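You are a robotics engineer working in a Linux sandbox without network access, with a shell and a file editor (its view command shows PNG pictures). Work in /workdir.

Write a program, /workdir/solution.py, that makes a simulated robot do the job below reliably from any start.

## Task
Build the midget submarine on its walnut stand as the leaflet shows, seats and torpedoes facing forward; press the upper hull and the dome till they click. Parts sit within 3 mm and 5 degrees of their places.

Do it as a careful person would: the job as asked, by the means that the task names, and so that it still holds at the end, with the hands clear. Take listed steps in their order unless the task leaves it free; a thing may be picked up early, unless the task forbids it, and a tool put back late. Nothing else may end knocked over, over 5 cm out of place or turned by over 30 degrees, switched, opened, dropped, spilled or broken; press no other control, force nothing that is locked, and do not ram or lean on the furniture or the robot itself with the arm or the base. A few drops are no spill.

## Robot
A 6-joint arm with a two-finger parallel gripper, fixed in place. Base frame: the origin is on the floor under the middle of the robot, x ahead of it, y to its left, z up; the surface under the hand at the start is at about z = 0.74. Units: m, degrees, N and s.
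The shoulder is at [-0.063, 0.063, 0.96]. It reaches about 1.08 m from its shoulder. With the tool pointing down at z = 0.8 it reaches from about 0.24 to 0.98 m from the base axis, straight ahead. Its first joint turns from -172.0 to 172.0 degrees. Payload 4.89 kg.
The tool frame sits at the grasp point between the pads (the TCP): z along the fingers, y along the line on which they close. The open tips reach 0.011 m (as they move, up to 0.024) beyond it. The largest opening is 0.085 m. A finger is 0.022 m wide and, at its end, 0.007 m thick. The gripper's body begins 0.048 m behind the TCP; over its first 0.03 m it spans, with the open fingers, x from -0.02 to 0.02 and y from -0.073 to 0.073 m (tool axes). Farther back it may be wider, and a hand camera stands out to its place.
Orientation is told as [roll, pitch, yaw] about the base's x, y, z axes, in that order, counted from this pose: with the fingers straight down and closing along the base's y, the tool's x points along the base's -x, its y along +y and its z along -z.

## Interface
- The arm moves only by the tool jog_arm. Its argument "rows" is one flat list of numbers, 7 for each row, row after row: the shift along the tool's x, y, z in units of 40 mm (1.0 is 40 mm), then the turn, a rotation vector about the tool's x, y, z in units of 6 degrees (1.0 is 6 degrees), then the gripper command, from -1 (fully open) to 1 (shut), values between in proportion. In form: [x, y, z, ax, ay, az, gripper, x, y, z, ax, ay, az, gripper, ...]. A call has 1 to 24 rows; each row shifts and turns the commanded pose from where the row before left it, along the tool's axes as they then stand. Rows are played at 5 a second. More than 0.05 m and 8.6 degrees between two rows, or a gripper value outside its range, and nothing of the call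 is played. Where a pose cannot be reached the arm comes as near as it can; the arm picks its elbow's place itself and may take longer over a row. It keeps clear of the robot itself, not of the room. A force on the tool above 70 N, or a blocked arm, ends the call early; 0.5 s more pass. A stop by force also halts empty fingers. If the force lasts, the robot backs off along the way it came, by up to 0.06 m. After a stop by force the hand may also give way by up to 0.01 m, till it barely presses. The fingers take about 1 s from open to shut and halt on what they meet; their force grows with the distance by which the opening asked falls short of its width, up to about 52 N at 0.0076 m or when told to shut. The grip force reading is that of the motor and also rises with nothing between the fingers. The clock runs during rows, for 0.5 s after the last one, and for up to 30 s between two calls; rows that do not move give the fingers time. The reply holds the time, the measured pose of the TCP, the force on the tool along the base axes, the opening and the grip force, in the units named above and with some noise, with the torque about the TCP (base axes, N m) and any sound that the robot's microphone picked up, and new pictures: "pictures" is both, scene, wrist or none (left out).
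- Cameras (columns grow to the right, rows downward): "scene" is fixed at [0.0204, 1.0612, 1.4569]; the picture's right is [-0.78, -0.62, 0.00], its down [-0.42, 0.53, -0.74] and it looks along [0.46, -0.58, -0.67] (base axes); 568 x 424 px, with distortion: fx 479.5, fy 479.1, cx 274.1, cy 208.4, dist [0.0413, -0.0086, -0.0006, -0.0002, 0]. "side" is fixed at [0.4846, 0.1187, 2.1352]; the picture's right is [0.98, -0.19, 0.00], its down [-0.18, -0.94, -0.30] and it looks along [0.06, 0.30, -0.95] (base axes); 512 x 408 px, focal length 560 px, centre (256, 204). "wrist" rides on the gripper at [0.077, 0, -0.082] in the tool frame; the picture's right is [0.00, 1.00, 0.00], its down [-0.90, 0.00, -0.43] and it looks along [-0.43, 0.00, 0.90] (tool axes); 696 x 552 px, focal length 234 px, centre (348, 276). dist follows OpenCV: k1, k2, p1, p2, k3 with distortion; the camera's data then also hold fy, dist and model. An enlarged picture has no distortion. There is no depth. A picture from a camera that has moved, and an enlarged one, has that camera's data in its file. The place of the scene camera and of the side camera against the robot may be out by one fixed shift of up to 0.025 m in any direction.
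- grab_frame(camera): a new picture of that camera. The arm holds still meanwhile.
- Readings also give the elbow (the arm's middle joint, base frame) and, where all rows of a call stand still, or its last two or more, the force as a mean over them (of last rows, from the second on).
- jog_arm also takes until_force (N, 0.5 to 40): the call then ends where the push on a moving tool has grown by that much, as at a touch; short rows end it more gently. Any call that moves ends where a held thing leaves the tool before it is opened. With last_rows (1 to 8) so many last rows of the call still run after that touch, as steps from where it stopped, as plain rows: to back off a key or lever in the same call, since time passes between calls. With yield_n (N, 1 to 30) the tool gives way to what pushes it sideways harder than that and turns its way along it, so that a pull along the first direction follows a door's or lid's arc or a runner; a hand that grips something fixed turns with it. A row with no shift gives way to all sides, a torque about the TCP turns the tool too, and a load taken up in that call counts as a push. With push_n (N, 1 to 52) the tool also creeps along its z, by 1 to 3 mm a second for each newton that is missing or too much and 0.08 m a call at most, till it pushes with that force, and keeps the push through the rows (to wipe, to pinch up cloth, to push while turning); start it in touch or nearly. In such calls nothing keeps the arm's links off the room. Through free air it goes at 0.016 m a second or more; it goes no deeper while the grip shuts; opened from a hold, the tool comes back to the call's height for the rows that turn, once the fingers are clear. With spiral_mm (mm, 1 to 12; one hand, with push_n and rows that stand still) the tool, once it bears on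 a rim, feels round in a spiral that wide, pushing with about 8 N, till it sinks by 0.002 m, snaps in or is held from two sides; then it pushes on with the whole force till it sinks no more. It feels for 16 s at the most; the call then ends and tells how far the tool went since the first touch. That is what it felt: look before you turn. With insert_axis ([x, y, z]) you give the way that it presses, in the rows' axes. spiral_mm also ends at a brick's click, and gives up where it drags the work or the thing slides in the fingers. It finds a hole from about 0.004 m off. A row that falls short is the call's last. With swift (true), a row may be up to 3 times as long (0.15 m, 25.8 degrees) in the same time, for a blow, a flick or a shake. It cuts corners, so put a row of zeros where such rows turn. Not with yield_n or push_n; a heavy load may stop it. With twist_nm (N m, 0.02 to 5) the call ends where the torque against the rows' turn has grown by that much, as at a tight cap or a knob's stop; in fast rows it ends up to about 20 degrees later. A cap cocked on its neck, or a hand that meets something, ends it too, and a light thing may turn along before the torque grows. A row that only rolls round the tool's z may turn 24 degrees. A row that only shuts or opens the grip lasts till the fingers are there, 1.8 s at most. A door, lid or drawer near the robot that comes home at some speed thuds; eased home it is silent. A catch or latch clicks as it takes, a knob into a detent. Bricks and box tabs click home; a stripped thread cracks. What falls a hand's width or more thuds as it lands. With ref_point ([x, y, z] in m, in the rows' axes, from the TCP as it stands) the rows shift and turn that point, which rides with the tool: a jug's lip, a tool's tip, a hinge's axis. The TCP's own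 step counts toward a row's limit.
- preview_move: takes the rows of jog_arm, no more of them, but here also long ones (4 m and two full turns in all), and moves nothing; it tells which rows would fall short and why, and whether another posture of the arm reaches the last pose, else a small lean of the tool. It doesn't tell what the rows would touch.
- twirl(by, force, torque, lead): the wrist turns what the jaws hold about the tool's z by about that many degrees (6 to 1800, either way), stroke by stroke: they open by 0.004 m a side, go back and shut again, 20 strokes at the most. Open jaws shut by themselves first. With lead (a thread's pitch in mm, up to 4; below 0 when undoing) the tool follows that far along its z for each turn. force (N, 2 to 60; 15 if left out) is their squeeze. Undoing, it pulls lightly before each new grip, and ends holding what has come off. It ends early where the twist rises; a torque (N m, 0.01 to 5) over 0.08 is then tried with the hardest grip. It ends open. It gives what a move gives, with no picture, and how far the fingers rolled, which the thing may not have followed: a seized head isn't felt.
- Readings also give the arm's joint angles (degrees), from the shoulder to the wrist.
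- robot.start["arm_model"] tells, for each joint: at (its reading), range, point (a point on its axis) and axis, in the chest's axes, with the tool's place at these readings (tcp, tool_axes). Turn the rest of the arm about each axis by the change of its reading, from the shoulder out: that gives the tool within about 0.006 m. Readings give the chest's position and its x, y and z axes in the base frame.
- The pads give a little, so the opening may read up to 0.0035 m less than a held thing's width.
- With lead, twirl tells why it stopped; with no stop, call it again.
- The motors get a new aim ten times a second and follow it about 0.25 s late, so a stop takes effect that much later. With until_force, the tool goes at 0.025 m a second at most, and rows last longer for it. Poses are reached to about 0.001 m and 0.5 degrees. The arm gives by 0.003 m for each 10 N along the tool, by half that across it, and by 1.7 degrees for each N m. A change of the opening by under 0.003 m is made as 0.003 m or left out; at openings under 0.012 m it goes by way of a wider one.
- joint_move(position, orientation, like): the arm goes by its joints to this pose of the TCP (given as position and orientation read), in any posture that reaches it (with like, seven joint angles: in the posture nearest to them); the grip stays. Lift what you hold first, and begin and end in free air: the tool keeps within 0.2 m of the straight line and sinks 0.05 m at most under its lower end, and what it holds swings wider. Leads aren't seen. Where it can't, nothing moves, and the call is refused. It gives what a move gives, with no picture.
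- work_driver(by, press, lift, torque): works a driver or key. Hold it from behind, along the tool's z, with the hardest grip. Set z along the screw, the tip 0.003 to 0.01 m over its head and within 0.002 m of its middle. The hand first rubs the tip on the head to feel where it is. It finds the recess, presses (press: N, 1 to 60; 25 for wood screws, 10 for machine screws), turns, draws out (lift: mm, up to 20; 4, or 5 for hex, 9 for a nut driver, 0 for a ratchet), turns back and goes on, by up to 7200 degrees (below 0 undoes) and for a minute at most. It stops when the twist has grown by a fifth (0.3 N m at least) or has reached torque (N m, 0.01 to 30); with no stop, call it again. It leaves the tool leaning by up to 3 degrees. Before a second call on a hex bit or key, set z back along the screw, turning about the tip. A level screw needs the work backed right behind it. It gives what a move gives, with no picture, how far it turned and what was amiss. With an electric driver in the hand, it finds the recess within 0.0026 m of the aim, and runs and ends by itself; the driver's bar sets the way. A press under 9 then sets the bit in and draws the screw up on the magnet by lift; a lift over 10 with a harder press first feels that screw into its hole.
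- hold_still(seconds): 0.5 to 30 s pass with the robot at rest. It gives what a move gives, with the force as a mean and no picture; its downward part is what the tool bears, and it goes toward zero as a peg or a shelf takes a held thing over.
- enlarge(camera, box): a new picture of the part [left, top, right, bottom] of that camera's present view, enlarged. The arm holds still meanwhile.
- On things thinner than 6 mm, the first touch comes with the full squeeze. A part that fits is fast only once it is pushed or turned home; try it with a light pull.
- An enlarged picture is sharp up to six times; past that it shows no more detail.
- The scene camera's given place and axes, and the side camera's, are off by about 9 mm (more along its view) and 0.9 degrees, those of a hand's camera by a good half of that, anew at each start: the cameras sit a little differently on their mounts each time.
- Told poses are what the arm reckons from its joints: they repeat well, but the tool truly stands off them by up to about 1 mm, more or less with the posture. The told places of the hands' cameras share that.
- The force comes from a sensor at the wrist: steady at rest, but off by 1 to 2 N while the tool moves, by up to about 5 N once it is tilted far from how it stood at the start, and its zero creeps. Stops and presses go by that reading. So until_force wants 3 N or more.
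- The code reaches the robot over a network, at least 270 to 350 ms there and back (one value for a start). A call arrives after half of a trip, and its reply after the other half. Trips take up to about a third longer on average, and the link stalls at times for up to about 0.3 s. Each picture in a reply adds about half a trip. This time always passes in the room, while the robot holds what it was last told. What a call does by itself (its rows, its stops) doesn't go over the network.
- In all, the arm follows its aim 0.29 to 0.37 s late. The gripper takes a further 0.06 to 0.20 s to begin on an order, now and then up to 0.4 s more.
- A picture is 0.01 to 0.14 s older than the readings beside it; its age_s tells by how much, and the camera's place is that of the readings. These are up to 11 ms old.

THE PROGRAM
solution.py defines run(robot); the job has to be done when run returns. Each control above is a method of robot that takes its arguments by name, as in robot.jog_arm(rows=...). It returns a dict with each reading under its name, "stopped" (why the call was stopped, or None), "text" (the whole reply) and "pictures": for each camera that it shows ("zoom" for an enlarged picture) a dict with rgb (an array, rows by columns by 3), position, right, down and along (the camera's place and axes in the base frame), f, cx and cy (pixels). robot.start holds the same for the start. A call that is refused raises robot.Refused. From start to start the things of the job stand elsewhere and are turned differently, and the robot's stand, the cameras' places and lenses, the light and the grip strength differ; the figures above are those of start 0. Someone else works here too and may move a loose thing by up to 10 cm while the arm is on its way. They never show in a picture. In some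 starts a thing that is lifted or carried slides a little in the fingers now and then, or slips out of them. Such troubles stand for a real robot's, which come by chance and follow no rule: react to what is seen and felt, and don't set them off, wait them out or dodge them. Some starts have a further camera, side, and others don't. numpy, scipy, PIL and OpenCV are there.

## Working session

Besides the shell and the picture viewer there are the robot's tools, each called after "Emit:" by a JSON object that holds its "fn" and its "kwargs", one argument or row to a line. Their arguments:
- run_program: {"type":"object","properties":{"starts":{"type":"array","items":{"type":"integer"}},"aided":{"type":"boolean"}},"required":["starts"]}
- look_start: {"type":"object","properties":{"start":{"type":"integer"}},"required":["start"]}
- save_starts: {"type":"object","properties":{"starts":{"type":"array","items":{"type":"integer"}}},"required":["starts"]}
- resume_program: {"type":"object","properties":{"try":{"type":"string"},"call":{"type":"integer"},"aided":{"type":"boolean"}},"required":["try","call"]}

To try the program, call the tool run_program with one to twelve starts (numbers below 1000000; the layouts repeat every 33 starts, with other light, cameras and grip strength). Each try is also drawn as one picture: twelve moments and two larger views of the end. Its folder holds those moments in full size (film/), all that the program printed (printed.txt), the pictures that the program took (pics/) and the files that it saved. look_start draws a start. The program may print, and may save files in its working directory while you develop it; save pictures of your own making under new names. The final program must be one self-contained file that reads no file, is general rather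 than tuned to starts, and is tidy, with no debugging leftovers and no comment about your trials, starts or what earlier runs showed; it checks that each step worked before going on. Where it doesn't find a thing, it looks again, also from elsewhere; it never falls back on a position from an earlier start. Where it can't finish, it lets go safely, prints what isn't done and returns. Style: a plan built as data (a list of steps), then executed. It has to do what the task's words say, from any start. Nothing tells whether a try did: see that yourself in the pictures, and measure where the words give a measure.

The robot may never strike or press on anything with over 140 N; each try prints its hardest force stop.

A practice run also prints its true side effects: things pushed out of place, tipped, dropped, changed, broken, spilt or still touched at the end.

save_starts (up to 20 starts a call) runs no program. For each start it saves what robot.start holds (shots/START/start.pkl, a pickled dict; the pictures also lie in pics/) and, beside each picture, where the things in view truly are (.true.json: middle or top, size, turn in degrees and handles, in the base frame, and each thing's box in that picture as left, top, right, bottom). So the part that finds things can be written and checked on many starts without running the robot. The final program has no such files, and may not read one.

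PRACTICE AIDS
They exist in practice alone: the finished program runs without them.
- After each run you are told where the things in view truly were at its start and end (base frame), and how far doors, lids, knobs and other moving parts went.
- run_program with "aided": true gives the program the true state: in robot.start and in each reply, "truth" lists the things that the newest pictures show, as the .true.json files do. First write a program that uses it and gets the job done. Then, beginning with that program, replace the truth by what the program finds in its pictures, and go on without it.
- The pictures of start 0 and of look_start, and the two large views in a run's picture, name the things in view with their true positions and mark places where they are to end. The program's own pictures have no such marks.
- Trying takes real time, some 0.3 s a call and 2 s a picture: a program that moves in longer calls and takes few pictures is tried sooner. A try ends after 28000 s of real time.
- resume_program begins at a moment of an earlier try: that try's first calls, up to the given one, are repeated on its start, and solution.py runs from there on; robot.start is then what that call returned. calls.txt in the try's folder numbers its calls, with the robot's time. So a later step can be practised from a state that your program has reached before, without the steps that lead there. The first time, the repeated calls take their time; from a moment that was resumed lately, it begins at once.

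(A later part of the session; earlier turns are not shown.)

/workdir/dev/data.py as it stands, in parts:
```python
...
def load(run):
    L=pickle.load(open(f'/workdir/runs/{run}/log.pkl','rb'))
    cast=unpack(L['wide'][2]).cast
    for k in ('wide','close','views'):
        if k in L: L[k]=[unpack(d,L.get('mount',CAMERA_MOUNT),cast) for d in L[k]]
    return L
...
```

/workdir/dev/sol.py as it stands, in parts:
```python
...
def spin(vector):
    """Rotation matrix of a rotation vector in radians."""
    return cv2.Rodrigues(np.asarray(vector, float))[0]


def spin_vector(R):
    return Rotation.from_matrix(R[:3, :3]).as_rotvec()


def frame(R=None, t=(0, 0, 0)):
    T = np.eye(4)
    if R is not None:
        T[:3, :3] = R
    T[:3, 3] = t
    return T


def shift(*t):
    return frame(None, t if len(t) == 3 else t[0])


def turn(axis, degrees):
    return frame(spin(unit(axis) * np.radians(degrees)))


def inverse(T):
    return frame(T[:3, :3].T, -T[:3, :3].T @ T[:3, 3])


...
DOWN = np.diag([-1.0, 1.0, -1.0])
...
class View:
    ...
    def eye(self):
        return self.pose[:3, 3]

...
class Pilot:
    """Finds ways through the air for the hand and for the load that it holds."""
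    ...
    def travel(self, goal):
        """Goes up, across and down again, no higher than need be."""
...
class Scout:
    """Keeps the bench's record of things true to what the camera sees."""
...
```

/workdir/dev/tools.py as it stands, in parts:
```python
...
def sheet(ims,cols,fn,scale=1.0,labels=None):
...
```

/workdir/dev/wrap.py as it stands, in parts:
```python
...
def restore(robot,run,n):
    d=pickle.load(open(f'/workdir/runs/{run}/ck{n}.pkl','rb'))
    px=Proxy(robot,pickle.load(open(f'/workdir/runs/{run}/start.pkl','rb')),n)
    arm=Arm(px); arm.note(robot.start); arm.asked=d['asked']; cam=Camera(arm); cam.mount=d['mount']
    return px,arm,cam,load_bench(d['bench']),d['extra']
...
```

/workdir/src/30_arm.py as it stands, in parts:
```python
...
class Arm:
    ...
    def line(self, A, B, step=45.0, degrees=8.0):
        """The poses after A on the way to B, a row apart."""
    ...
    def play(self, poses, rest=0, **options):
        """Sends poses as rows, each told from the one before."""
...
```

Emit:
{"fn": "resume_program", "kwargs": {
  "try": "009_start9",
  "call": 129
}}

```text
start 9: the program ran to its end; ended at 341 s after 37 calls; force stops 0; side effects: none; picture: runs/010_start9/film.png
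truly, at the start (base frame, m): lower hull middle [0.376, 0.564, 0.77], turned -45.0 degrees; blue electric motor middle [0.4, 0.676, 0.764], turned -134.0 degrees; green diesel engine middle [0.479, 0.726, 0.764], turned 146.0 degrees; cream bulkhead middle [0.518, 0.793, 0.766], turned -45.0 degrees; crew seat middle [0.5, 0.678, 0.764], turned 112.0 degrees; red battery bank middle [0.449, 0.62, 0.762], turned 144.0 degrees; cream bulkhead middle [0.468, 0.843, 0.766], turned -45.0 degrees; crew seat middle [0.458, 0.783, 0.764], turned -176.0 degrees; red battery bank middle [0.371, 0.795, 0.762], turned 43.0 degrees; conning tower middle [0.827, 0.239, 0.769], turned -141.0 degrees; silver periscope middle [0.85, 0.355, 0.785], turned -45.0 degrees; black air mast middle [0.791, 0.436, 0.772], turned 35.0 degrees; bow casing middle [0.696, 0.346, 0.756], turned -47.0 degrees; tail fin middle [0.752, 0.293, 0.767], turned 44.0 degrees; ring propeller middle [0.613, 0.421, 0.764], turned 41.0 degrees; red-nosed torpedo middle [0.619, 0.692, 0.765], turned -45.0 degrees
truly, at the end (base frame, m): lower hull middle [0.376, 0.564, 0.77], turned -45.0 degrees; blue electric motor middle [0.4, 0.676, 0.764], turned -134.0 degrees; green diesel engine middle [0.479, 0.726, 0.764], turned 146.0 degrees; cream bulkhead middle [0.518, 0.793, 0.766], turned -45.0 degrees; crew seat middle [0.5, 0.678, 0.764], turned 112.0 degrees; red battery bank middle [0.449, 0.62, 0.762], turned 144.0 degrees; cream bulkhead middle [0.468, 0.843, 0.766], turned -45.0 degrees; crew seat middle [0.458, 0.783, 0.764], turned -176.0 degrees; red battery bank middle [0.371, 0.795, 0.762], turned 43.0 degrees; conning tower middle [0.827, 0.239, 0.769], turned -141.0 degrees; silver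 periscope middle [0.85, 0.355, 0.785], turned -45.0 degrees; black air mast middle [0.791, 0.436, 0.772], turned 35.0 degrees; bow casing middle [0.696, 0.346, 0.756], turned -47.0 degrees; tail fin middle [0.752, 0.293, 0.767], turned 44.0 degrees; ring propeller middle [0.613, 0.421, 0.764], turned 41.0 degrees; red-nosed torpedo middle [0.619, 0.692, 0.765], turned -45.0 degrees
hover t[1.35 1.38 0.25] r[-0.5  -0.    0.32]
 down t[-0.7  -0.38 -0.35] r[ 0.1  -0.1  -0.28]
 wait t[-0.7  -0.38 -0.35] r[ 0.1  -0.1  -0.28]
 corr t[-0.42  0.47  0.75] r[ 0.1  -0.1   0.22]
 corr t[ 0.64  0.25 -0.55] r[ 0.1  -0.1   0.22]
 corr t[-0.77 -0.73  0.55] r[ 0.1  -0.1  -0.28]
 on   t[-0.56 -0.52  0.85] r[ 0.1  -0.1  -0.28]
 on   t[-0.7  -0.38 -0.15] r[ 0.1  -0.1  -0.28]
 on   t[-0.63 -0.31 -0.35] r[ 0.1  -0.1  -0.28]
hover t[0.21 0.33 1.55] r[-0.4  -0.2   0.22]
 down t[-0.   -0.59  0.15] r[ 0.1  -0.2  -0.28]
 wait t[-0.08 -0.66  0.15] r[ 0.1  -0.2  -0.28]
 corr t[-0.    0.26 -0.15] r[0.2  0.2  0.22]
 corr t[ 0.07  0.19 -0.25] r[-0.4  -0.1  -0.28]
 corr t[-0.07 -0.23  0.55] r[0.2  0.2  0.22]
 on   t[-0.07 -0.09 -0.35] r[0.2  0.2  0.22]
 on   t[ 0.21 -0.09  0.05] r[0.2  0.2  0.22]
 on   t[-0.   -0.3   0.05] r[0.2  0.2  0.22]
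hover t[ 0.4   0.51 -0.41] r[ 0.14  0.2  -0.07]
 down t[ 0.14 -0.76  0.6 ] r[ 0.04 -0.3  -0.07]
 wait t[ 0.14 -0.76  0.6 ] r[ 0.04 -0.3  -0.07]
 corr t[-0.7   0.58  0.23] r[0.09 0.1  0.02]
 corr t[-0.38 -0.12 -0.62] r[0.09 0.1  0.02]
 corr t[ 0.48 -0.55 -0.13] r[0.09 0.1  0.02]
 on   t[ 0.18 -0.26  0.39] r[0.09 0.1  0.02]
 on   t[ 0.4  -0.41  0.29] r[0.09 0.1  0.02]
 on   t[ 0.25 -0.26  0.55] r[0.09 0.1  0.02]
hover t[-1.29  0.26  1.05] r[ 0.   -0.5   0.32]
 down t[ 0.05 -0.52 -0.15] r[0.2  0.   0.22]
 wait t[ 0.05 -0.52 -0.25] r[0.2  0.   0.22]
 corr t[0.4  0.68 0.55] r[ 0.2  -0.   -0.28]
 corr t[ 0.12 -0.45 -0.25] r[-0.3   0.2  -0.28]
 corr t[ 0.19 -0.38 -0.25] r[0.2  0.   0.22]
 on   t[-0.8  -0.09 -0.25] r[0.2  0.   0.22]
 on   t[-0.8  -0.09 -0.35] r[0.2  0.   0.22]
 on   t[-0.66 -0.09 -0.45] r[0.2  0.   0.22]
```

```bash
cd /workdir; cat > solution.py <<'E'
import sys; sys.path.insert(0,'/workdir/dev')
from wrap import *
def run(robot):
    robot,arm,cam,bench,_=restore(robot,'009_start9',129); pilot=Pilot(arm,bench); scout=Scout(cam,pilot)
    g=bench.mat@shift(0,40,110)@turn(Z,90)@frame(DOWN)
    pilot.travel(g); g=arm.pose
    for name,k,S in (('rz',5,turn(Z,.1)),('x',0,shift(.2,0,0)),('y',1,shift(0,.2,0)),('z',2,shift(0,0,.2)),('rx',3,turn(X,.1))):
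        out=[]; g=arm.pose
        for sgn in [1]*10+[-1]*14+[1]*4:
            arm.play([arm.pose@(S if sgn>0 else inverse(S))],1)
            D=inverse(g)@arm.pose; out.append(np.r_[D[:3,3],np.degrees(spin_vector(D))])
        out=np.array(out).round(1); print(name)
        for j in ([k] if k==5 else [0,1,2,3,4]): print('  ',j,' '.join('%4.1f'%v for v in out[:,j]))
E
```

```text
(no output)
```

Emit:
{"fn": "resume_program", "kwargs": {
  "try": "009_start9",
  "call": 129
}}

```text
start 9: the program ran to its end; ended at 452 s after 141 calls; force stops 0; side effects: none; picture: runs/011_start9/film.png
truly, at the start (base frame, m): lower hull middle [0.376, 0.564, 0.77], turned -45.0 degrees; blue electric motor middle [0.4, 0.676, 0.764], turned -134.0 degrees; green diesel engine middle [0.479, 0.726, 0.764], turned 146.0 degrees; cream bulkhead middle [0.518, 0.793, 0.766], turned -45.0 degrees; crew seat middle [0.5, 0.678, 0.764], turned 112.0 degrees; red battery bank middle [0.449, 0.62, 0.762], turned 144.0 degrees; cream bulkhead middle [0.468, 0.843, 0.766], turned -45.0 degrees; crew seat middle [0.458, 0.783, 0.764], turned -176.0 degrees; red battery bank middle [0.371, 0.795, 0.762], turned 43.0 degrees; conning tower middle [0.827, 0.239, 0.769], turned -141.0 degrees; silver periscope middle [0.85, 0.355, 0.785], turned -45.0 degrees; black air mast middle [0.791, 0.436, 0.772], turned 35.0 degrees; bow casing middle [0.696, 0.346, 0.756], turned -47.0 degrees; tail fin middle [0.752, 0.293, 0.767], turned 44.0 degrees; ring propeller middle [0.613, 0.421, 0.764], turned 41.0 degrees; red-nosed torpedo middle [0.619, 0.692, 0.765], turned -45.0 degrees
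truly, at the end (base frame, m): lower hull middle [0.376, 0.564, 0.77], turned -45.0 degrees; blue electric motor middle [0.4, 0.676, 0.764], turned -134.0 degrees; green diesel engine middle [0.479, 0.726, 0.764], turned 146.0 degrees; cream bulkhead middle [0.518, 0.793, 0.766], turned -45.0 degrees; crew seat middle [0.5, 0.678, 0.764], turned 112.0 degrees; red battery bank middle [0.449, 0.62, 0.762], turned 144.0 degrees; cream bulkhead middle [0.468, 0.843, 0.766], turned -45.0 degrees; crew seat middle [0.458, 0.783, 0.764], turned -176.0 degrees; red battery bank middle [0.371, 0.795, 0.762], turned 43.0 degrees; conning tower middle [0.827, 0.239, 0.769], turned -141.0 degrees; silver periscope middle [0.85, 0.355, 0.785], turned -45.0 degrees; black air mast middle [0.791, 0.436, 0.772], turned 35.0 degrees; bow casing middle [0.696, 0.346, 0.756], turned -47.0 degrees; tail fin middle [0.752, 0.293, 0.767], turned 44.0 degrees; ring propeller middle [0.613, 0.421, 0.764], turned 41.0 degrees; red-nosed torpedo middle [0.619, 0.692, 0.765], turned -45.0 degrees
.1 -0.1 -0.1 -0.1 -0.1  0.0
   3  0.0  0.0  0.0  0.0  0.0  0.0  0.0  0.0  0.0  0.0  0.0 -0.0  0.0  0.0  0.0  0.0  0.0  0.0  0.0  0.0  0.0  0.0  0.0  0.0  0.0  0.0  0.0  0.0
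   4  0.0  0.0  0.0  0.0  0.0  0.0  0.0  0.0  0.0  0.0  0.0 -0.0  0.0  0.0  0.0  0.0  0.0  0.0  0.0  0.0  0.0  0.0  0.0  0.0  0.0  0.0  0.0  0.0
y
   0  0.0  0.0  0.0  0.0  0.4  0.4 -0.8 -0.8 -0.8 -0.3 -0.4 -0.6 -0.6 -0.6 -0.6 -0.6  0.1  0.2  0.2  0.2  0.2  0.2 -0.4 -0.4 -0.4 -0.4  0.1  0.1
   1  0.0  0.0  0.0  0.0  1.1  1.1  1.3  1.3  1.3  2.3  2.3  1.0  1.1  1.1  1.1  1.1 -0.0  0.1  0.1  0.1  0.1  0.1 -0.8 -0.8 -0.8 -0.8  0.2  0.2
   2  0.0  0.0  0.0  0.0 -0.2 -0.2 -0.2 -0.2 -0.2 -0.2 -0.2 -0.1 -0.1 -0.1 -0.1 -0.1 -0.2 -0.2 -0.2 -0.2 -0.2 -0.2 -0.2 -0.2 -0.2 -0.2 -0.1 -0.1
   3  0.0  0.0  0.0  0.0  0.0  0.0 -0.0  0.0  0.0 -0.0  0.0  0.0  0.0  0.0  0.0  0.0  0.0 -0.0  0.0  0.0  0.0 -0.0  0.0  0.0  0.0 -0.0  0.0  0.0
   4  0.0  0.0  0.0  0.0  0.0  0.0 -0.0  0.0  0.0 -0.0  0.0  0.0  0.0  0.0  0.0  0.0  0.0 -0.0  0.0  0.0  0.0 -0.0  0.0  0.0  0.0 -0.0  0.0  0.0
z
   0  0.0  0.0  0.0  0.1  0.1  0.1  0.1  0.1  0.2  0.2  0.2  0.2  0.1  0.1  0.1  0.1  0.1  0.2  0.3  0.2  0.2  0.2  0.2  0.2  0.2  0.2  0.1  0.1
   1  0.0  0.0  0.0 -0.2 -0.2 -0.2 -0.2 -0.2 -0.1 -0.1 -0.1 -0.1 -0.3 -0.3 -0.3 -0.3 -0.3 -0.2 -0.3 -0.2 -0.2 -0.2 -0.2 -0.2 -0.2 -0.2 -0.2 -0.2
   2  0.0  0.0  0.0  1.0  0.9  1.0  1.0  1.0  2.0  1.9  1.9  1.9  1.0  1.0  1.0  1.0  1.0 -0.1 -0.1 -0.1 -0.1 -0.1 -1.2 -1.2 -1.2 -1.2  0.0  0.0
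   3  0.0  0.0  0.0  0.0  0.0  0.0  0.0  0.0 -0.0  0.0  0.0 -0.0  0.0  0.0  0.0  0.0  0.0  0.0  0.0  0.0  0.0 -0.0  0.0  0.0  0.0  0.0 -0.0 -0.0
   4  0.0  0.0  0.0  0.0  0.0  0.0  0.0  0.0 -0.0  0.0  0.0 -0.0  0.0  0.0  0.0  0.0  0.0  0.0  0.0  0.0  0.0 -0.0  0.0  0.0  0.0  0.0 -0.0 -0.0
rx
   0  0.0  0.0  0.1  0.1  0.1  0.1  0.1  0.1  0.1  0.1  0.1  0.1  0.1  0.1  0.1  0.1  0.1  0.1  0.1 -0.0  0.1 -0.0 -0.0  0.1  0.1  0.1  0.1  0.1
   1  0.0  0.0 -0.1  0.1  0.1  0.1  0.1  0.1  0.2  0.2  0.2  0.2 -0.0  0.1  0.1  0.1  0.1  0.1 -0.1 -0.0 -0.1 -0.0 -0.0 -0.2 -0.1 -0.1 -0.0 -0.1
   2  0.0  0.0  0.0 -0.0 -0.0 -0.0 -0.0 -0.0 -0.1 -0.0 -0.0 -0.0 -0.0 -0.1 -0.0 -0.1 -0.1 -0.0  0.0 -0.1 -0.1 -0.1 -0.1 -0.1 -0.1 -0.1 -0.1 -0.1
   3  0.0  0.0  0.0  0.5  0.5  0.5  0.5  0.5  1.0  1.0  1.0  1.0  0.5  0.5  0.5  0.5  0.5  0.5  0.0  0.0  0.0  0.0  0.0 -0.6 -0.6 -0.6  0.0  0.0
   4  0.0  0.0  0.0 -0.2 -0.2 -0.2 -0.2 -0.2 -0.3 -0.3 -0.3 -0.3 -0.1 -0.2 -0.2 -0.2 -0.2 -0.2  0.0  0.0  0.0  0.0  0.0 -0.4 -0.4 -0.4  0.0  0.0
```

```bash
cd /workdir; head -8 runs/011_start9/printed.txt; cat > solution.py <<'E'
import sys; sys.path.insert(0,'/workdir/dev')
from wrap import *
def run(robot):
    robot,arm,cam,bench,_=restore(robot,'009_start9',129); pilot=Pilot(arm,bench); scout=Scout(cam,pilot)
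    g=shift(620,535,860)@frame(DOWN)
    pilot.travel(g); g=arm.pose; rng=np.random.default_rng(0); C=np.eye(4); log=[]
    for k in range(150):
        N=shift(*rng.uniform(-2.5,2.5,3)) if k<90 else frame(spin(np.radians(rng.uniform(-1.2,1.2,3))))
        S=inverse(C)@N; C=N
        arm.play([arm.pose@S],2)
        log.append((g@C,arm.pose,arm.reply['joint angles'],arm.reply['orientation']))
    pickle.dump(log,open('log.pkl','wb')); print(arm.reply['text'])
E
```

```text
rz
   5 -0.0 -0.0  0.6  0.5  0.5  0.5  0.5  1.0  1.0  1.0  1.0  1.0  1.0  0.6  0.5  0.5  0.6  0.6 -0.0  0.1  0.1  0.1  0.1 -0.5 -0.4  0.1  0.1  0.1
x
   0 -0.1 -0.1  0.0  0.0  1.0  1.0  1.0  1.0  1.0  1.8  1.9  0.8  0.8  0.8  0.8  0.8  0.1  0.1  0.1  0.1  0.1  0.1 -1.0 -1.1 -1.1 -1.1 -1.1 -0.1
   1  0.1  0.1  0.0  0.0 -0.4 -0.4 -0.4 -0.4 -0.4 -0.7 -0.6 -0.5 -0.5 -0.5 -0.5 -0.5 -0.0 -0.1 -0.1 -0.1 -0.1 -0.1  0.1  0.1  0.1  0.1  0.1 -0.1
   2 -0.0 -0.0  0.0  0.0 -0.1 -0.1 -0.1 -0.1 -0.1 -0.3 -0.3 -0.1 -0.1 -0.1 -0.1 -0.1 -0.1 -0.1 -0.1 -0.1 -0.1 -0.1 -0.1 -0.1 -0.1 -0.1 -0.1  0.0
   3  0.0  0.0  0.0  0.0  0.0  0.0  0.0  0.0  0.0  0.0  0.0 -0.0  0.0  0.0  0.0  0.0  0.0  0.0  0.0  0.0  0.0  0.0  0.0  0.0  0.0  0.0  0.0  0.0
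   4  0.0  0.0  0.0  0.0  0.0  0.0  0.0  0.0  0.0  0.0  0.0 -0.0  0.0  0.0  0.0  0.0  0.0  0.0  0.0  0.0  0.0  0.0  0.0  0.0  0.0  0.0  0.0  0.0
```

Emit:
{"fn": "resume_program", "kwargs": {
  "try": "009_start9",
  "call": 129
}}

```text
start 9: the program ran to its end; ended at 495 s after 151 calls; force stops 0; side effects: none; picture: runs/012_start9/film.png
truly, at the start (base frame, m): lower hull middle [0.376, 0.564, 0.77], turned -45.0 degrees; blue electric motor middle [0.4, 0.676, 0.764], turned -134.0 degrees; green diesel engine middle [0.479, 0.726, 0.764], turned 146.0 degrees; cream bulkhead middle [0.518, 0.793, 0.766], turned -45.0 degrees; crew seat middle [0.5, 0.678, 0.764], turned 112.0 degrees; red battery bank middle [0.449, 0.62, 0.762], turned 144.0 degrees; cream bulkhead middle [0.468, 0.843, 0.766], turned -45.0 degrees; crew seat middle [0.458, 0.783, 0.764], turned -176.0 degrees; red battery bank middle [0.371, 0.795, 0.762], turned 43.0 degrees; conning tower middle [0.827, 0.239, 0.769], turned -141.0 degrees; silver periscope middle [0.85, 0.355, 0.785], turned -45.0 degrees; black air mast middle [0.791, 0.436, 0.772], turned 35.0 degrees; bow casing middle [0.696, 0.346, 0.756], turned -47.0 degrees; tail fin middle [0.752, 0.293, 0.767], turned 44.0 degrees; ring propeller middle [0.613, 0.421, 0.764], turned 41.0 degrees; red-nosed torpedo middle [0.619, 0.692, 0.765], turned -45.0 degrees
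truly, at the end (base frame, m): lower hull middle [0.376, 0.564, 0.77], turned -45.0 degrees; blue electric motor middle [0.4, 0.676, 0.764], turned -134.0 degrees; green diesel engine middle [0.479, 0.726, 0.764], turned 146.0 degrees; cream bulkhead middle [0.518, 0.793, 0.766], turned -45.0 degrees; crew seat middle [0.5, 0.678, 0.764], turned 112.0 degrees; red battery bank middle [0.449, 0.62, 0.762], turned 144.0 degrees; cream bulkhead middle [0.468, 0.843, 0.766], turned -45.0 degrees; crew seat middle [0.458, 0.783, 0.764], turned -176.0 degrees; red battery bank middle [0.371, 0.795, 0.762], turned 43.0 degrees; conning tower middle [0.827, 0.239, 0.769], turned -141.0 degrees; silver periscope middle [0.85, 0.355, 0.785], turned -45.0 degrees; black air mast middle [0.791, 0.436, 0.772], turned 35.0 degrees; bow casing middle [0.696, 0.346, 0.756], turned -47.0 degrees; tail fin middle [0.752, 0.293, 0.767], turned 44.0 degrees; ring propeller middle [0.613, 0.421, 0.764], turned 41.0 degrees; red-nosed torpedo middle [0.619, 0.692, 0.765], turned -45.0 degrees
time_s: 494.8
position: [0.6207, 0.5359, 0.8594]
orientation: [0.1, -0.7, 0.5]
wrist_force: [0.0, 0.8, -0.2]
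mean force: [0.01, 0.75, -0.02]
moment: [-0.12, 0.04, -0.02]
opening: 0.0851
finger_force: 0.2
joint angles: [33.9, 45.4, 0.0, 68.4, 114.5, 90.3, 33.4]
elbow: [0.307, 0.174, 1.258]
joints allow a turn about the tool's z of: [140.0, -200.0]
chest position: [0.0001, -0.0, 0.9598]
chest axes: [[1.0, 0.0, 0.0], [0.0, 1.0, 0.0], [0.0, 0.0, 1.0]]
```

```bash
cd /workdir; python3 - <<'E'
import sys; sys.path.insert(0,'/workdir/dev')
from data import *
log=pickle.load(open(sorted(glob.glob('runs/*/log.pkl'))[-1],'rb'))
C=np.array([l[0][:3,3] for l in log]); M=np.array([l[1][:3,3] for l in log]); O=np.array([l[3] for l in log])
CO=np.array([Rotation.from_matrix(l[0][:3,:3]@DOWN).as_euler('xyz',degrees=True) for l in log])
def plot(x,y,n=300):
    im=np.full((n,n,3),255,'u1'); c=(np.mean(x),np.mean(y)); s=n/2.2/max(np.abs(x-c[0]).max(),np.abs(y-c[1]).max())
    for a,b in zip(x,y): cv2.circle(im,(int(n/2+(a-c[0])*s),int(n/2-(b-c[1])*s)),2,(0,0,200),-1)
    cv2.line(im,(5,n-5),(5+int(s),n-5),(200,0,0),2); cv2.rectangle(im,(0,0),(n-1,n-1),(0,0,0)); return im
a=slice(0,90); b=slice(90,150); E=M-C
sheet([plot(M[a,0],M[a,1]),plot(C[a,2],M[a,2]),plot(E[a,0],E[a,1]),plot(O[b,0],O[b,1]),plot(CO[b,2],O[b,2]),plot(*(O-CO)[b,:2].T)],3,'/tmp/a.png')
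print(E[a].mean(0),E[a].std(0),(O-CO)[b].mean(0),(O-CO)[b].std(0),E[b].std(0)); print(M[:12],O[90:100])
E
```

```text
[ 0.46 -0.95 -0.13] [0.32 0.36 0.31] [-0.11  0.17  0.05] [0.14 0.12 0.13] [0.28 0.2  0.31]
[[619.8 535.6 861.8]
 [622.8 538.4 857.4]
 [620.  538.1 859.7]
 [617.9 538.2 861.8]
 [618.3 534.3 858.6]
 [621.8 538.3 859.3]
 [621.8 536.1 861.6]
 [622.5 537.1 858.5]
 [619.9 535.6 857.2]
 [617.8 537.9 858.4]
 [619.3 536.2 861.4]
 [619.2 536.2 860.6]] [[-0.4  0.4  0.7]
 [-0.4  0.4 -1.4]
 [-0.9 -0.5 -1.4]
 [-0.9 -0.5 -0.9]
 [-0.9 -0.5 -0.9]
 [-0.5 -0.7 -0.9]
 [-0.3 -1.4  0.1]
 [ 1.  -0.2  0.1]
 [ 0.5  0.   0.6]
 [-0.8  0.  -1.1]]
```

View /tmp/a.png

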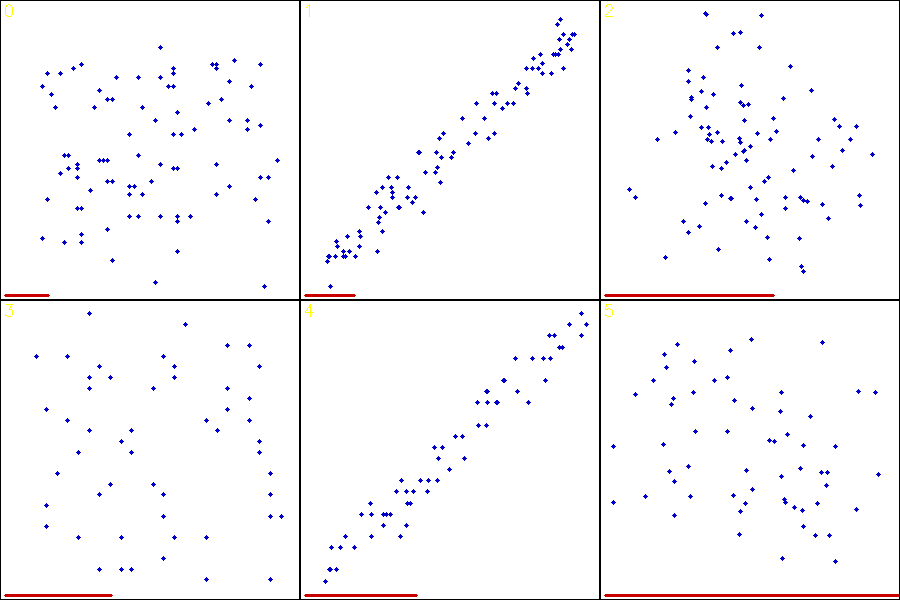

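```bash
cd /workdir; cat >> dev/data.py <<'E'
def plot(x,y,n=300,equal=False):
    x,y=np.asarray(x,float),np.asarray(y,float)
    im=np.full((n,n,3),255,'u1'); fx=lambda a:int(10+(a-x.min())/(np.ptp(x)+1e-9)*(n-20)); fy=lambda b:int(n-20-(b-y.min())/(np.ptp(y)+1e-9)*(n-40))
    cv2.line(im,(fx(0),0),(fx(0),n),(200,200,200)); cv2.line(im,(0,fy(0)),(n,fy(0)),(200,200,200))
    for a,b in zip(x,y): cv2.circle(im,(fx(a),fy(b)),2,(0,0,200),-1)
    cv2.putText(im,'x %.2f..%.2f y %.2f..%.2f'%(x.min(),x.max(),y.min(),y.max()),(5,n-4),0,.4,(200,0,0)); cv2.rectangle(im,(0,0),(n-1,n-1),(0,0,0)); return im
E
python3 - <<'E'
import sys; sys.path.insert(0,'/workdir/dev')
from data import *
log=pickle.load(open('runs/012_start9/log.pkl','rb'))
C=np.array([l[0][:3,3] for l in log]); M=np.array([l[1][:3,3] for l in log]); O=np.array([l[3] for l in log])
CO=np.array([Rotation.from_matrix(l[0][:3,:3]@DOWN).as_euler('xyz',degrees=True) for l in log])
C+=(M-C)[:90].mean(0); CO+=(O-CO)[90:].mean(0)
a=slice(1,90); p=slice(0,89); b=slice(91,150); q=slice(90,149)
D=M[a]-M[p]
sheet([plot(C[a,2]-M[p,2],M[a,2]-M[p,2],400),plot(CO[b,2]-O[q,2],O[b,2]-O[q,2],400),plot(D[:,0],D[:,1],400)],3,'/tmp/a.png')
print(np.sort(np.abs(D[:,2])).round(1)); print(np.sort(np.linalg.norm(D,axis=1)).round(1)); print(np.sort(np.abs(O[b]-O[q])[:,2]).round(1))
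E
```

```text
[0.  0.  0.  0.  0.1 0.1 0.2 0.2 0.2 0.2 0.3 0.7 0.8 0.8 0.8 0.8 0.9 0.9 0.9 0.9 0.9 0.9 0.9 1.  1.  1.1 1.1 1.1 1.1 1.2 1.2 1.2 1.3 1.4 1.4 1.6 1.6 1.7 1.9 1.9 2.  2.
 2.  2.  2.  2.  2.  2.1 2.1 2.1 2.1 2.1 2.2 2.2 2.3 2.3 2.4 2.5 2.8 2.8 2.8 3.  3.  3.  3.  3.  3.1 3.1 3.1 3.1 3.1 3.1 3.1 3.1 3.2 3.2 3.2 3.2 3.2 3.3 3.3 3.4 3.5 3.8
 4.  4.1 4.1 4.2 4.4]
[0.8 0.8 1.1 1.3 1.4 1.4 1.5 1.7 1.7 2.  2.1 2.1 2.3 2.3 2.3 2.4 2.4 2.4 2.5 2.6 2.6 2.7 2.7 2.8 2.8 2.8 2.9 2.9 3.  3.  3.  3.1 3.1 3.1 3.1 3.2 3.2 3.2 3.2 3.2 3.3 3.3
 3.3 3.3 3.3 3.3 3.3 3.4 3.4 3.4 3.5 3.5 3.6 3.6 3.6 3.7 3.7 3.8 3.8 3.9 3.9 3.9 4.  4.  4.  4.1 4.1 4.1 4.1 4.1 4.1 4.2 4.2 4.3 4.5 4.8 4.9 4.9 5.1 5.1 5.1 5.1 5.1 5.4
 5.5 5.5 5.6 6.  6.7]
[0.  0.  0.  0.  0.  0.  0.  0.  0.  0.  0.  0.1 0.1 0.5 0.5 0.5 0.5 0.5 0.5 0.5 0.5 0.5 0.5 0.5 0.5 0.5 0.5 0.6 0.6 0.6 0.6 0.7 0.7 1.  1.  1.  1.  1.  1.1 1.1 1.1 1.1
 1.1 1.1 1.1 1.2 1.2 1.2 1.2 1.3 1.3 1.5 1.7 1.7 1.7 1.8 2.  2.  2.1]
```

View /tmp/a.png

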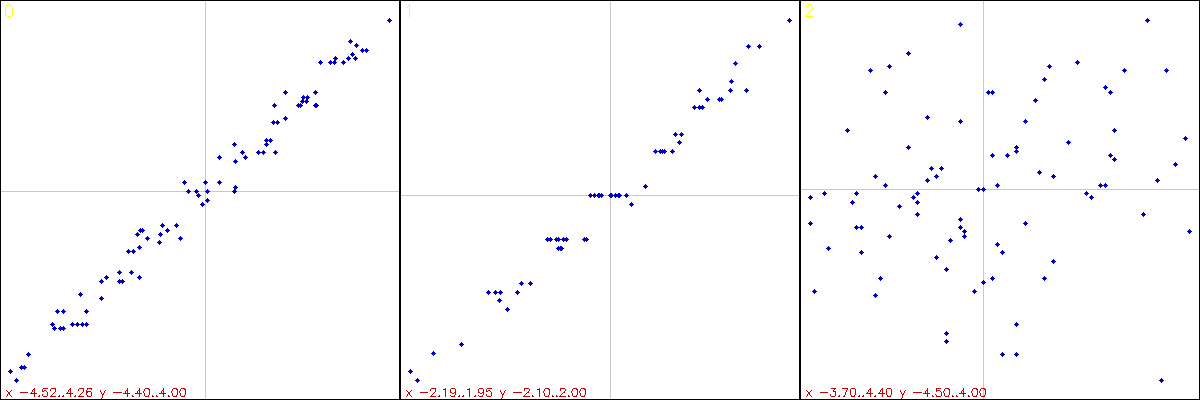

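```bash
cd /workdir; cat > solution.py <<'E'
import sys; sys.path.insert(0,'/workdir/dev')
from wrap import *
def run(robot):
    robot,arm,cam,bench,_=restore(robot,'009_start9',129); pilot=Pilot(arm,bench); scout=Scout(cam,pilot)
    g=shift(620,535,860)@frame(DOWN)
    pilot.travel(g); g=arm.pose; rng=np.random.default_rng(0); C=np.eye(4); log=[]
    for d,r in (((3,0,0),0),((6,2,-6),0),((12,4,-12),2),((24,8,-24),4),((0,0,-10),0)):
        E=[]
        for k in range(14):
            N=frame(spin(np.radians(rng.uniform(-1,1,3))),rng.uniform(-1.5,1.5,3))
            A=N@shift(d)@turn((1,.4,1),r*1.4)
            S=inverse(C)@A; T=inverse(C)@N; C=N
            arm.play([arm.pose@S,arm.pose@S,arm.pose@T],2)
            D=inverse(g@C)@arm.pose; E.append(np.r_[D[:3,3],np.degrees(spin_vector(D))])
        print(d,r,np.mean(E,0),np.std(E,0)); log.append(E)
    pickle.dump(log,open('log.pkl','wb'))
E
```

```text
(no output)
```

Emit:
{"fn": "resume_program", "kwargs": {
  "try": "009_start9",
  "call": 129
}}

```text
start 9: the program ran to its end; ended at 401 s after 71 calls; force stops 0; side effects: none; picture: runs/013_start9/film.png
truly, at the start (base frame, m): lower hull middle [0.376, 0.564, 0.77], turned -45.0 degrees; blue electric motor middle [0.4, 0.676, 0.764], turned -134.0 degrees; green diesel engine middle [0.479, 0.726, 0.764], turned 146.0 degrees; cream bulkhead middle [0.518, 0.793, 0.766], turned -45.0 degrees; crew seat middle [0.5, 0.678, 0.764], turned 112.0 degrees; red battery bank middle [0.449, 0.62, 0.762], turned 144.0 degrees; cream bulkhead middle [0.468, 0.843, 0.766], turned -45.0 degrees; crew seat middle [0.458, 0.783, 0.764], turned -176.0 degrees; red battery bank middle [0.371, 0.795, 0.762], turned 43.0 degrees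; conning tower middle [0.827, 0.239, 0.769], turned -141.0 degrees; silver periscope middle [0.85, 0.355, 0.785], turned -45.0 degrees; black air mast middle [0.791, 0.436, 0.772], turned 35.0 degrees; bow casing middle [0.696, 0.346, 0.756], turned -47.0 degrees; tail fin middle [0.752, 0.293, 0.767], turned 44.0 degrees; ring propeller middle [0.613, 0.421, 0.764], turned 41.0 degrees; red-nosed torpedo middle [0.619, 0.692, 0.765], turned -45.0 degrees
truly, at the end (base frame, m): lower hull middle [0.376, 0.564, 0.77], turned -45.0 degrees; blue electric motor middle [0.4, 0.676, 0.764], turned -134.0 degrees; green diesel engine middle [0.479, 0.726, 0.764], turned 146.0 degrees; cream bulkhead middle [0.518, 0.793, 0.766], turned -45.0 degrees; crew seat middle [0.5, 0.678, 0.764], turned 112.0 degrees; red battery bank middle [0.449, 0.62, 0.762], turned 144.0 degrees; cream bulkhead middle [0.468, 0.843, 0.766], turned -45.0 degrees; crew seat middle [0.458, 0.783, 0.764], turned -176.0 degrees; red battery bank middle [0.371, 0.795, 0.762], turned 43.0 degrees; conning tower middle [0.827, 0.239, 0.769], turned -141.0 degrees; silver periscope middle [0.85, 0.355, 0.785], turned -45.0 degrees; black air mast middle [0.791, 0.436, 0.772], turned 35.0 degrees; bow casing middle [0.696, 0.346, 0.756], turned -47.0 degrees; tail fin middle [0.752, 0.293, 0.767], turned 44.0 degrees; ring propeller middle [0.613, 0.421, 0.764], turned 41.0 degrees; red-nosed torpedo middle [0.619, 0.692, 0.765], turned -45.0 degrees
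(3, 0, 0) 0 [-0.48  0.21  0.38  0.07 -0.08 -0.05] [0.23 0.23 0.25 0.15 0.16 0.14]
(6, 2, -6) 0 [-0.43  0.25  0.18  0.03 -0.08 -0.09] [0.19 0.28 0.21 0.09 0.14 0.1 ]
(12, 4, -12) 2 [-0.54  0.32  0.44  0.09 -0.09 -0.11] [0.22 0.18 0.38 0.12 0.15 0.1 ]
(24, 8, -24) 4 [-0.88  0.03  0.87  0.05 -0.01 -0.07] [0.31 0.19 0.2  0.11 0.13 0.1 ]
(0, 0, -10) 0 [-1.1   0.03  1.08  0.05  0.04 -0.16] [0.31 0.18 0.26 0.15 0.15 0.11]
```

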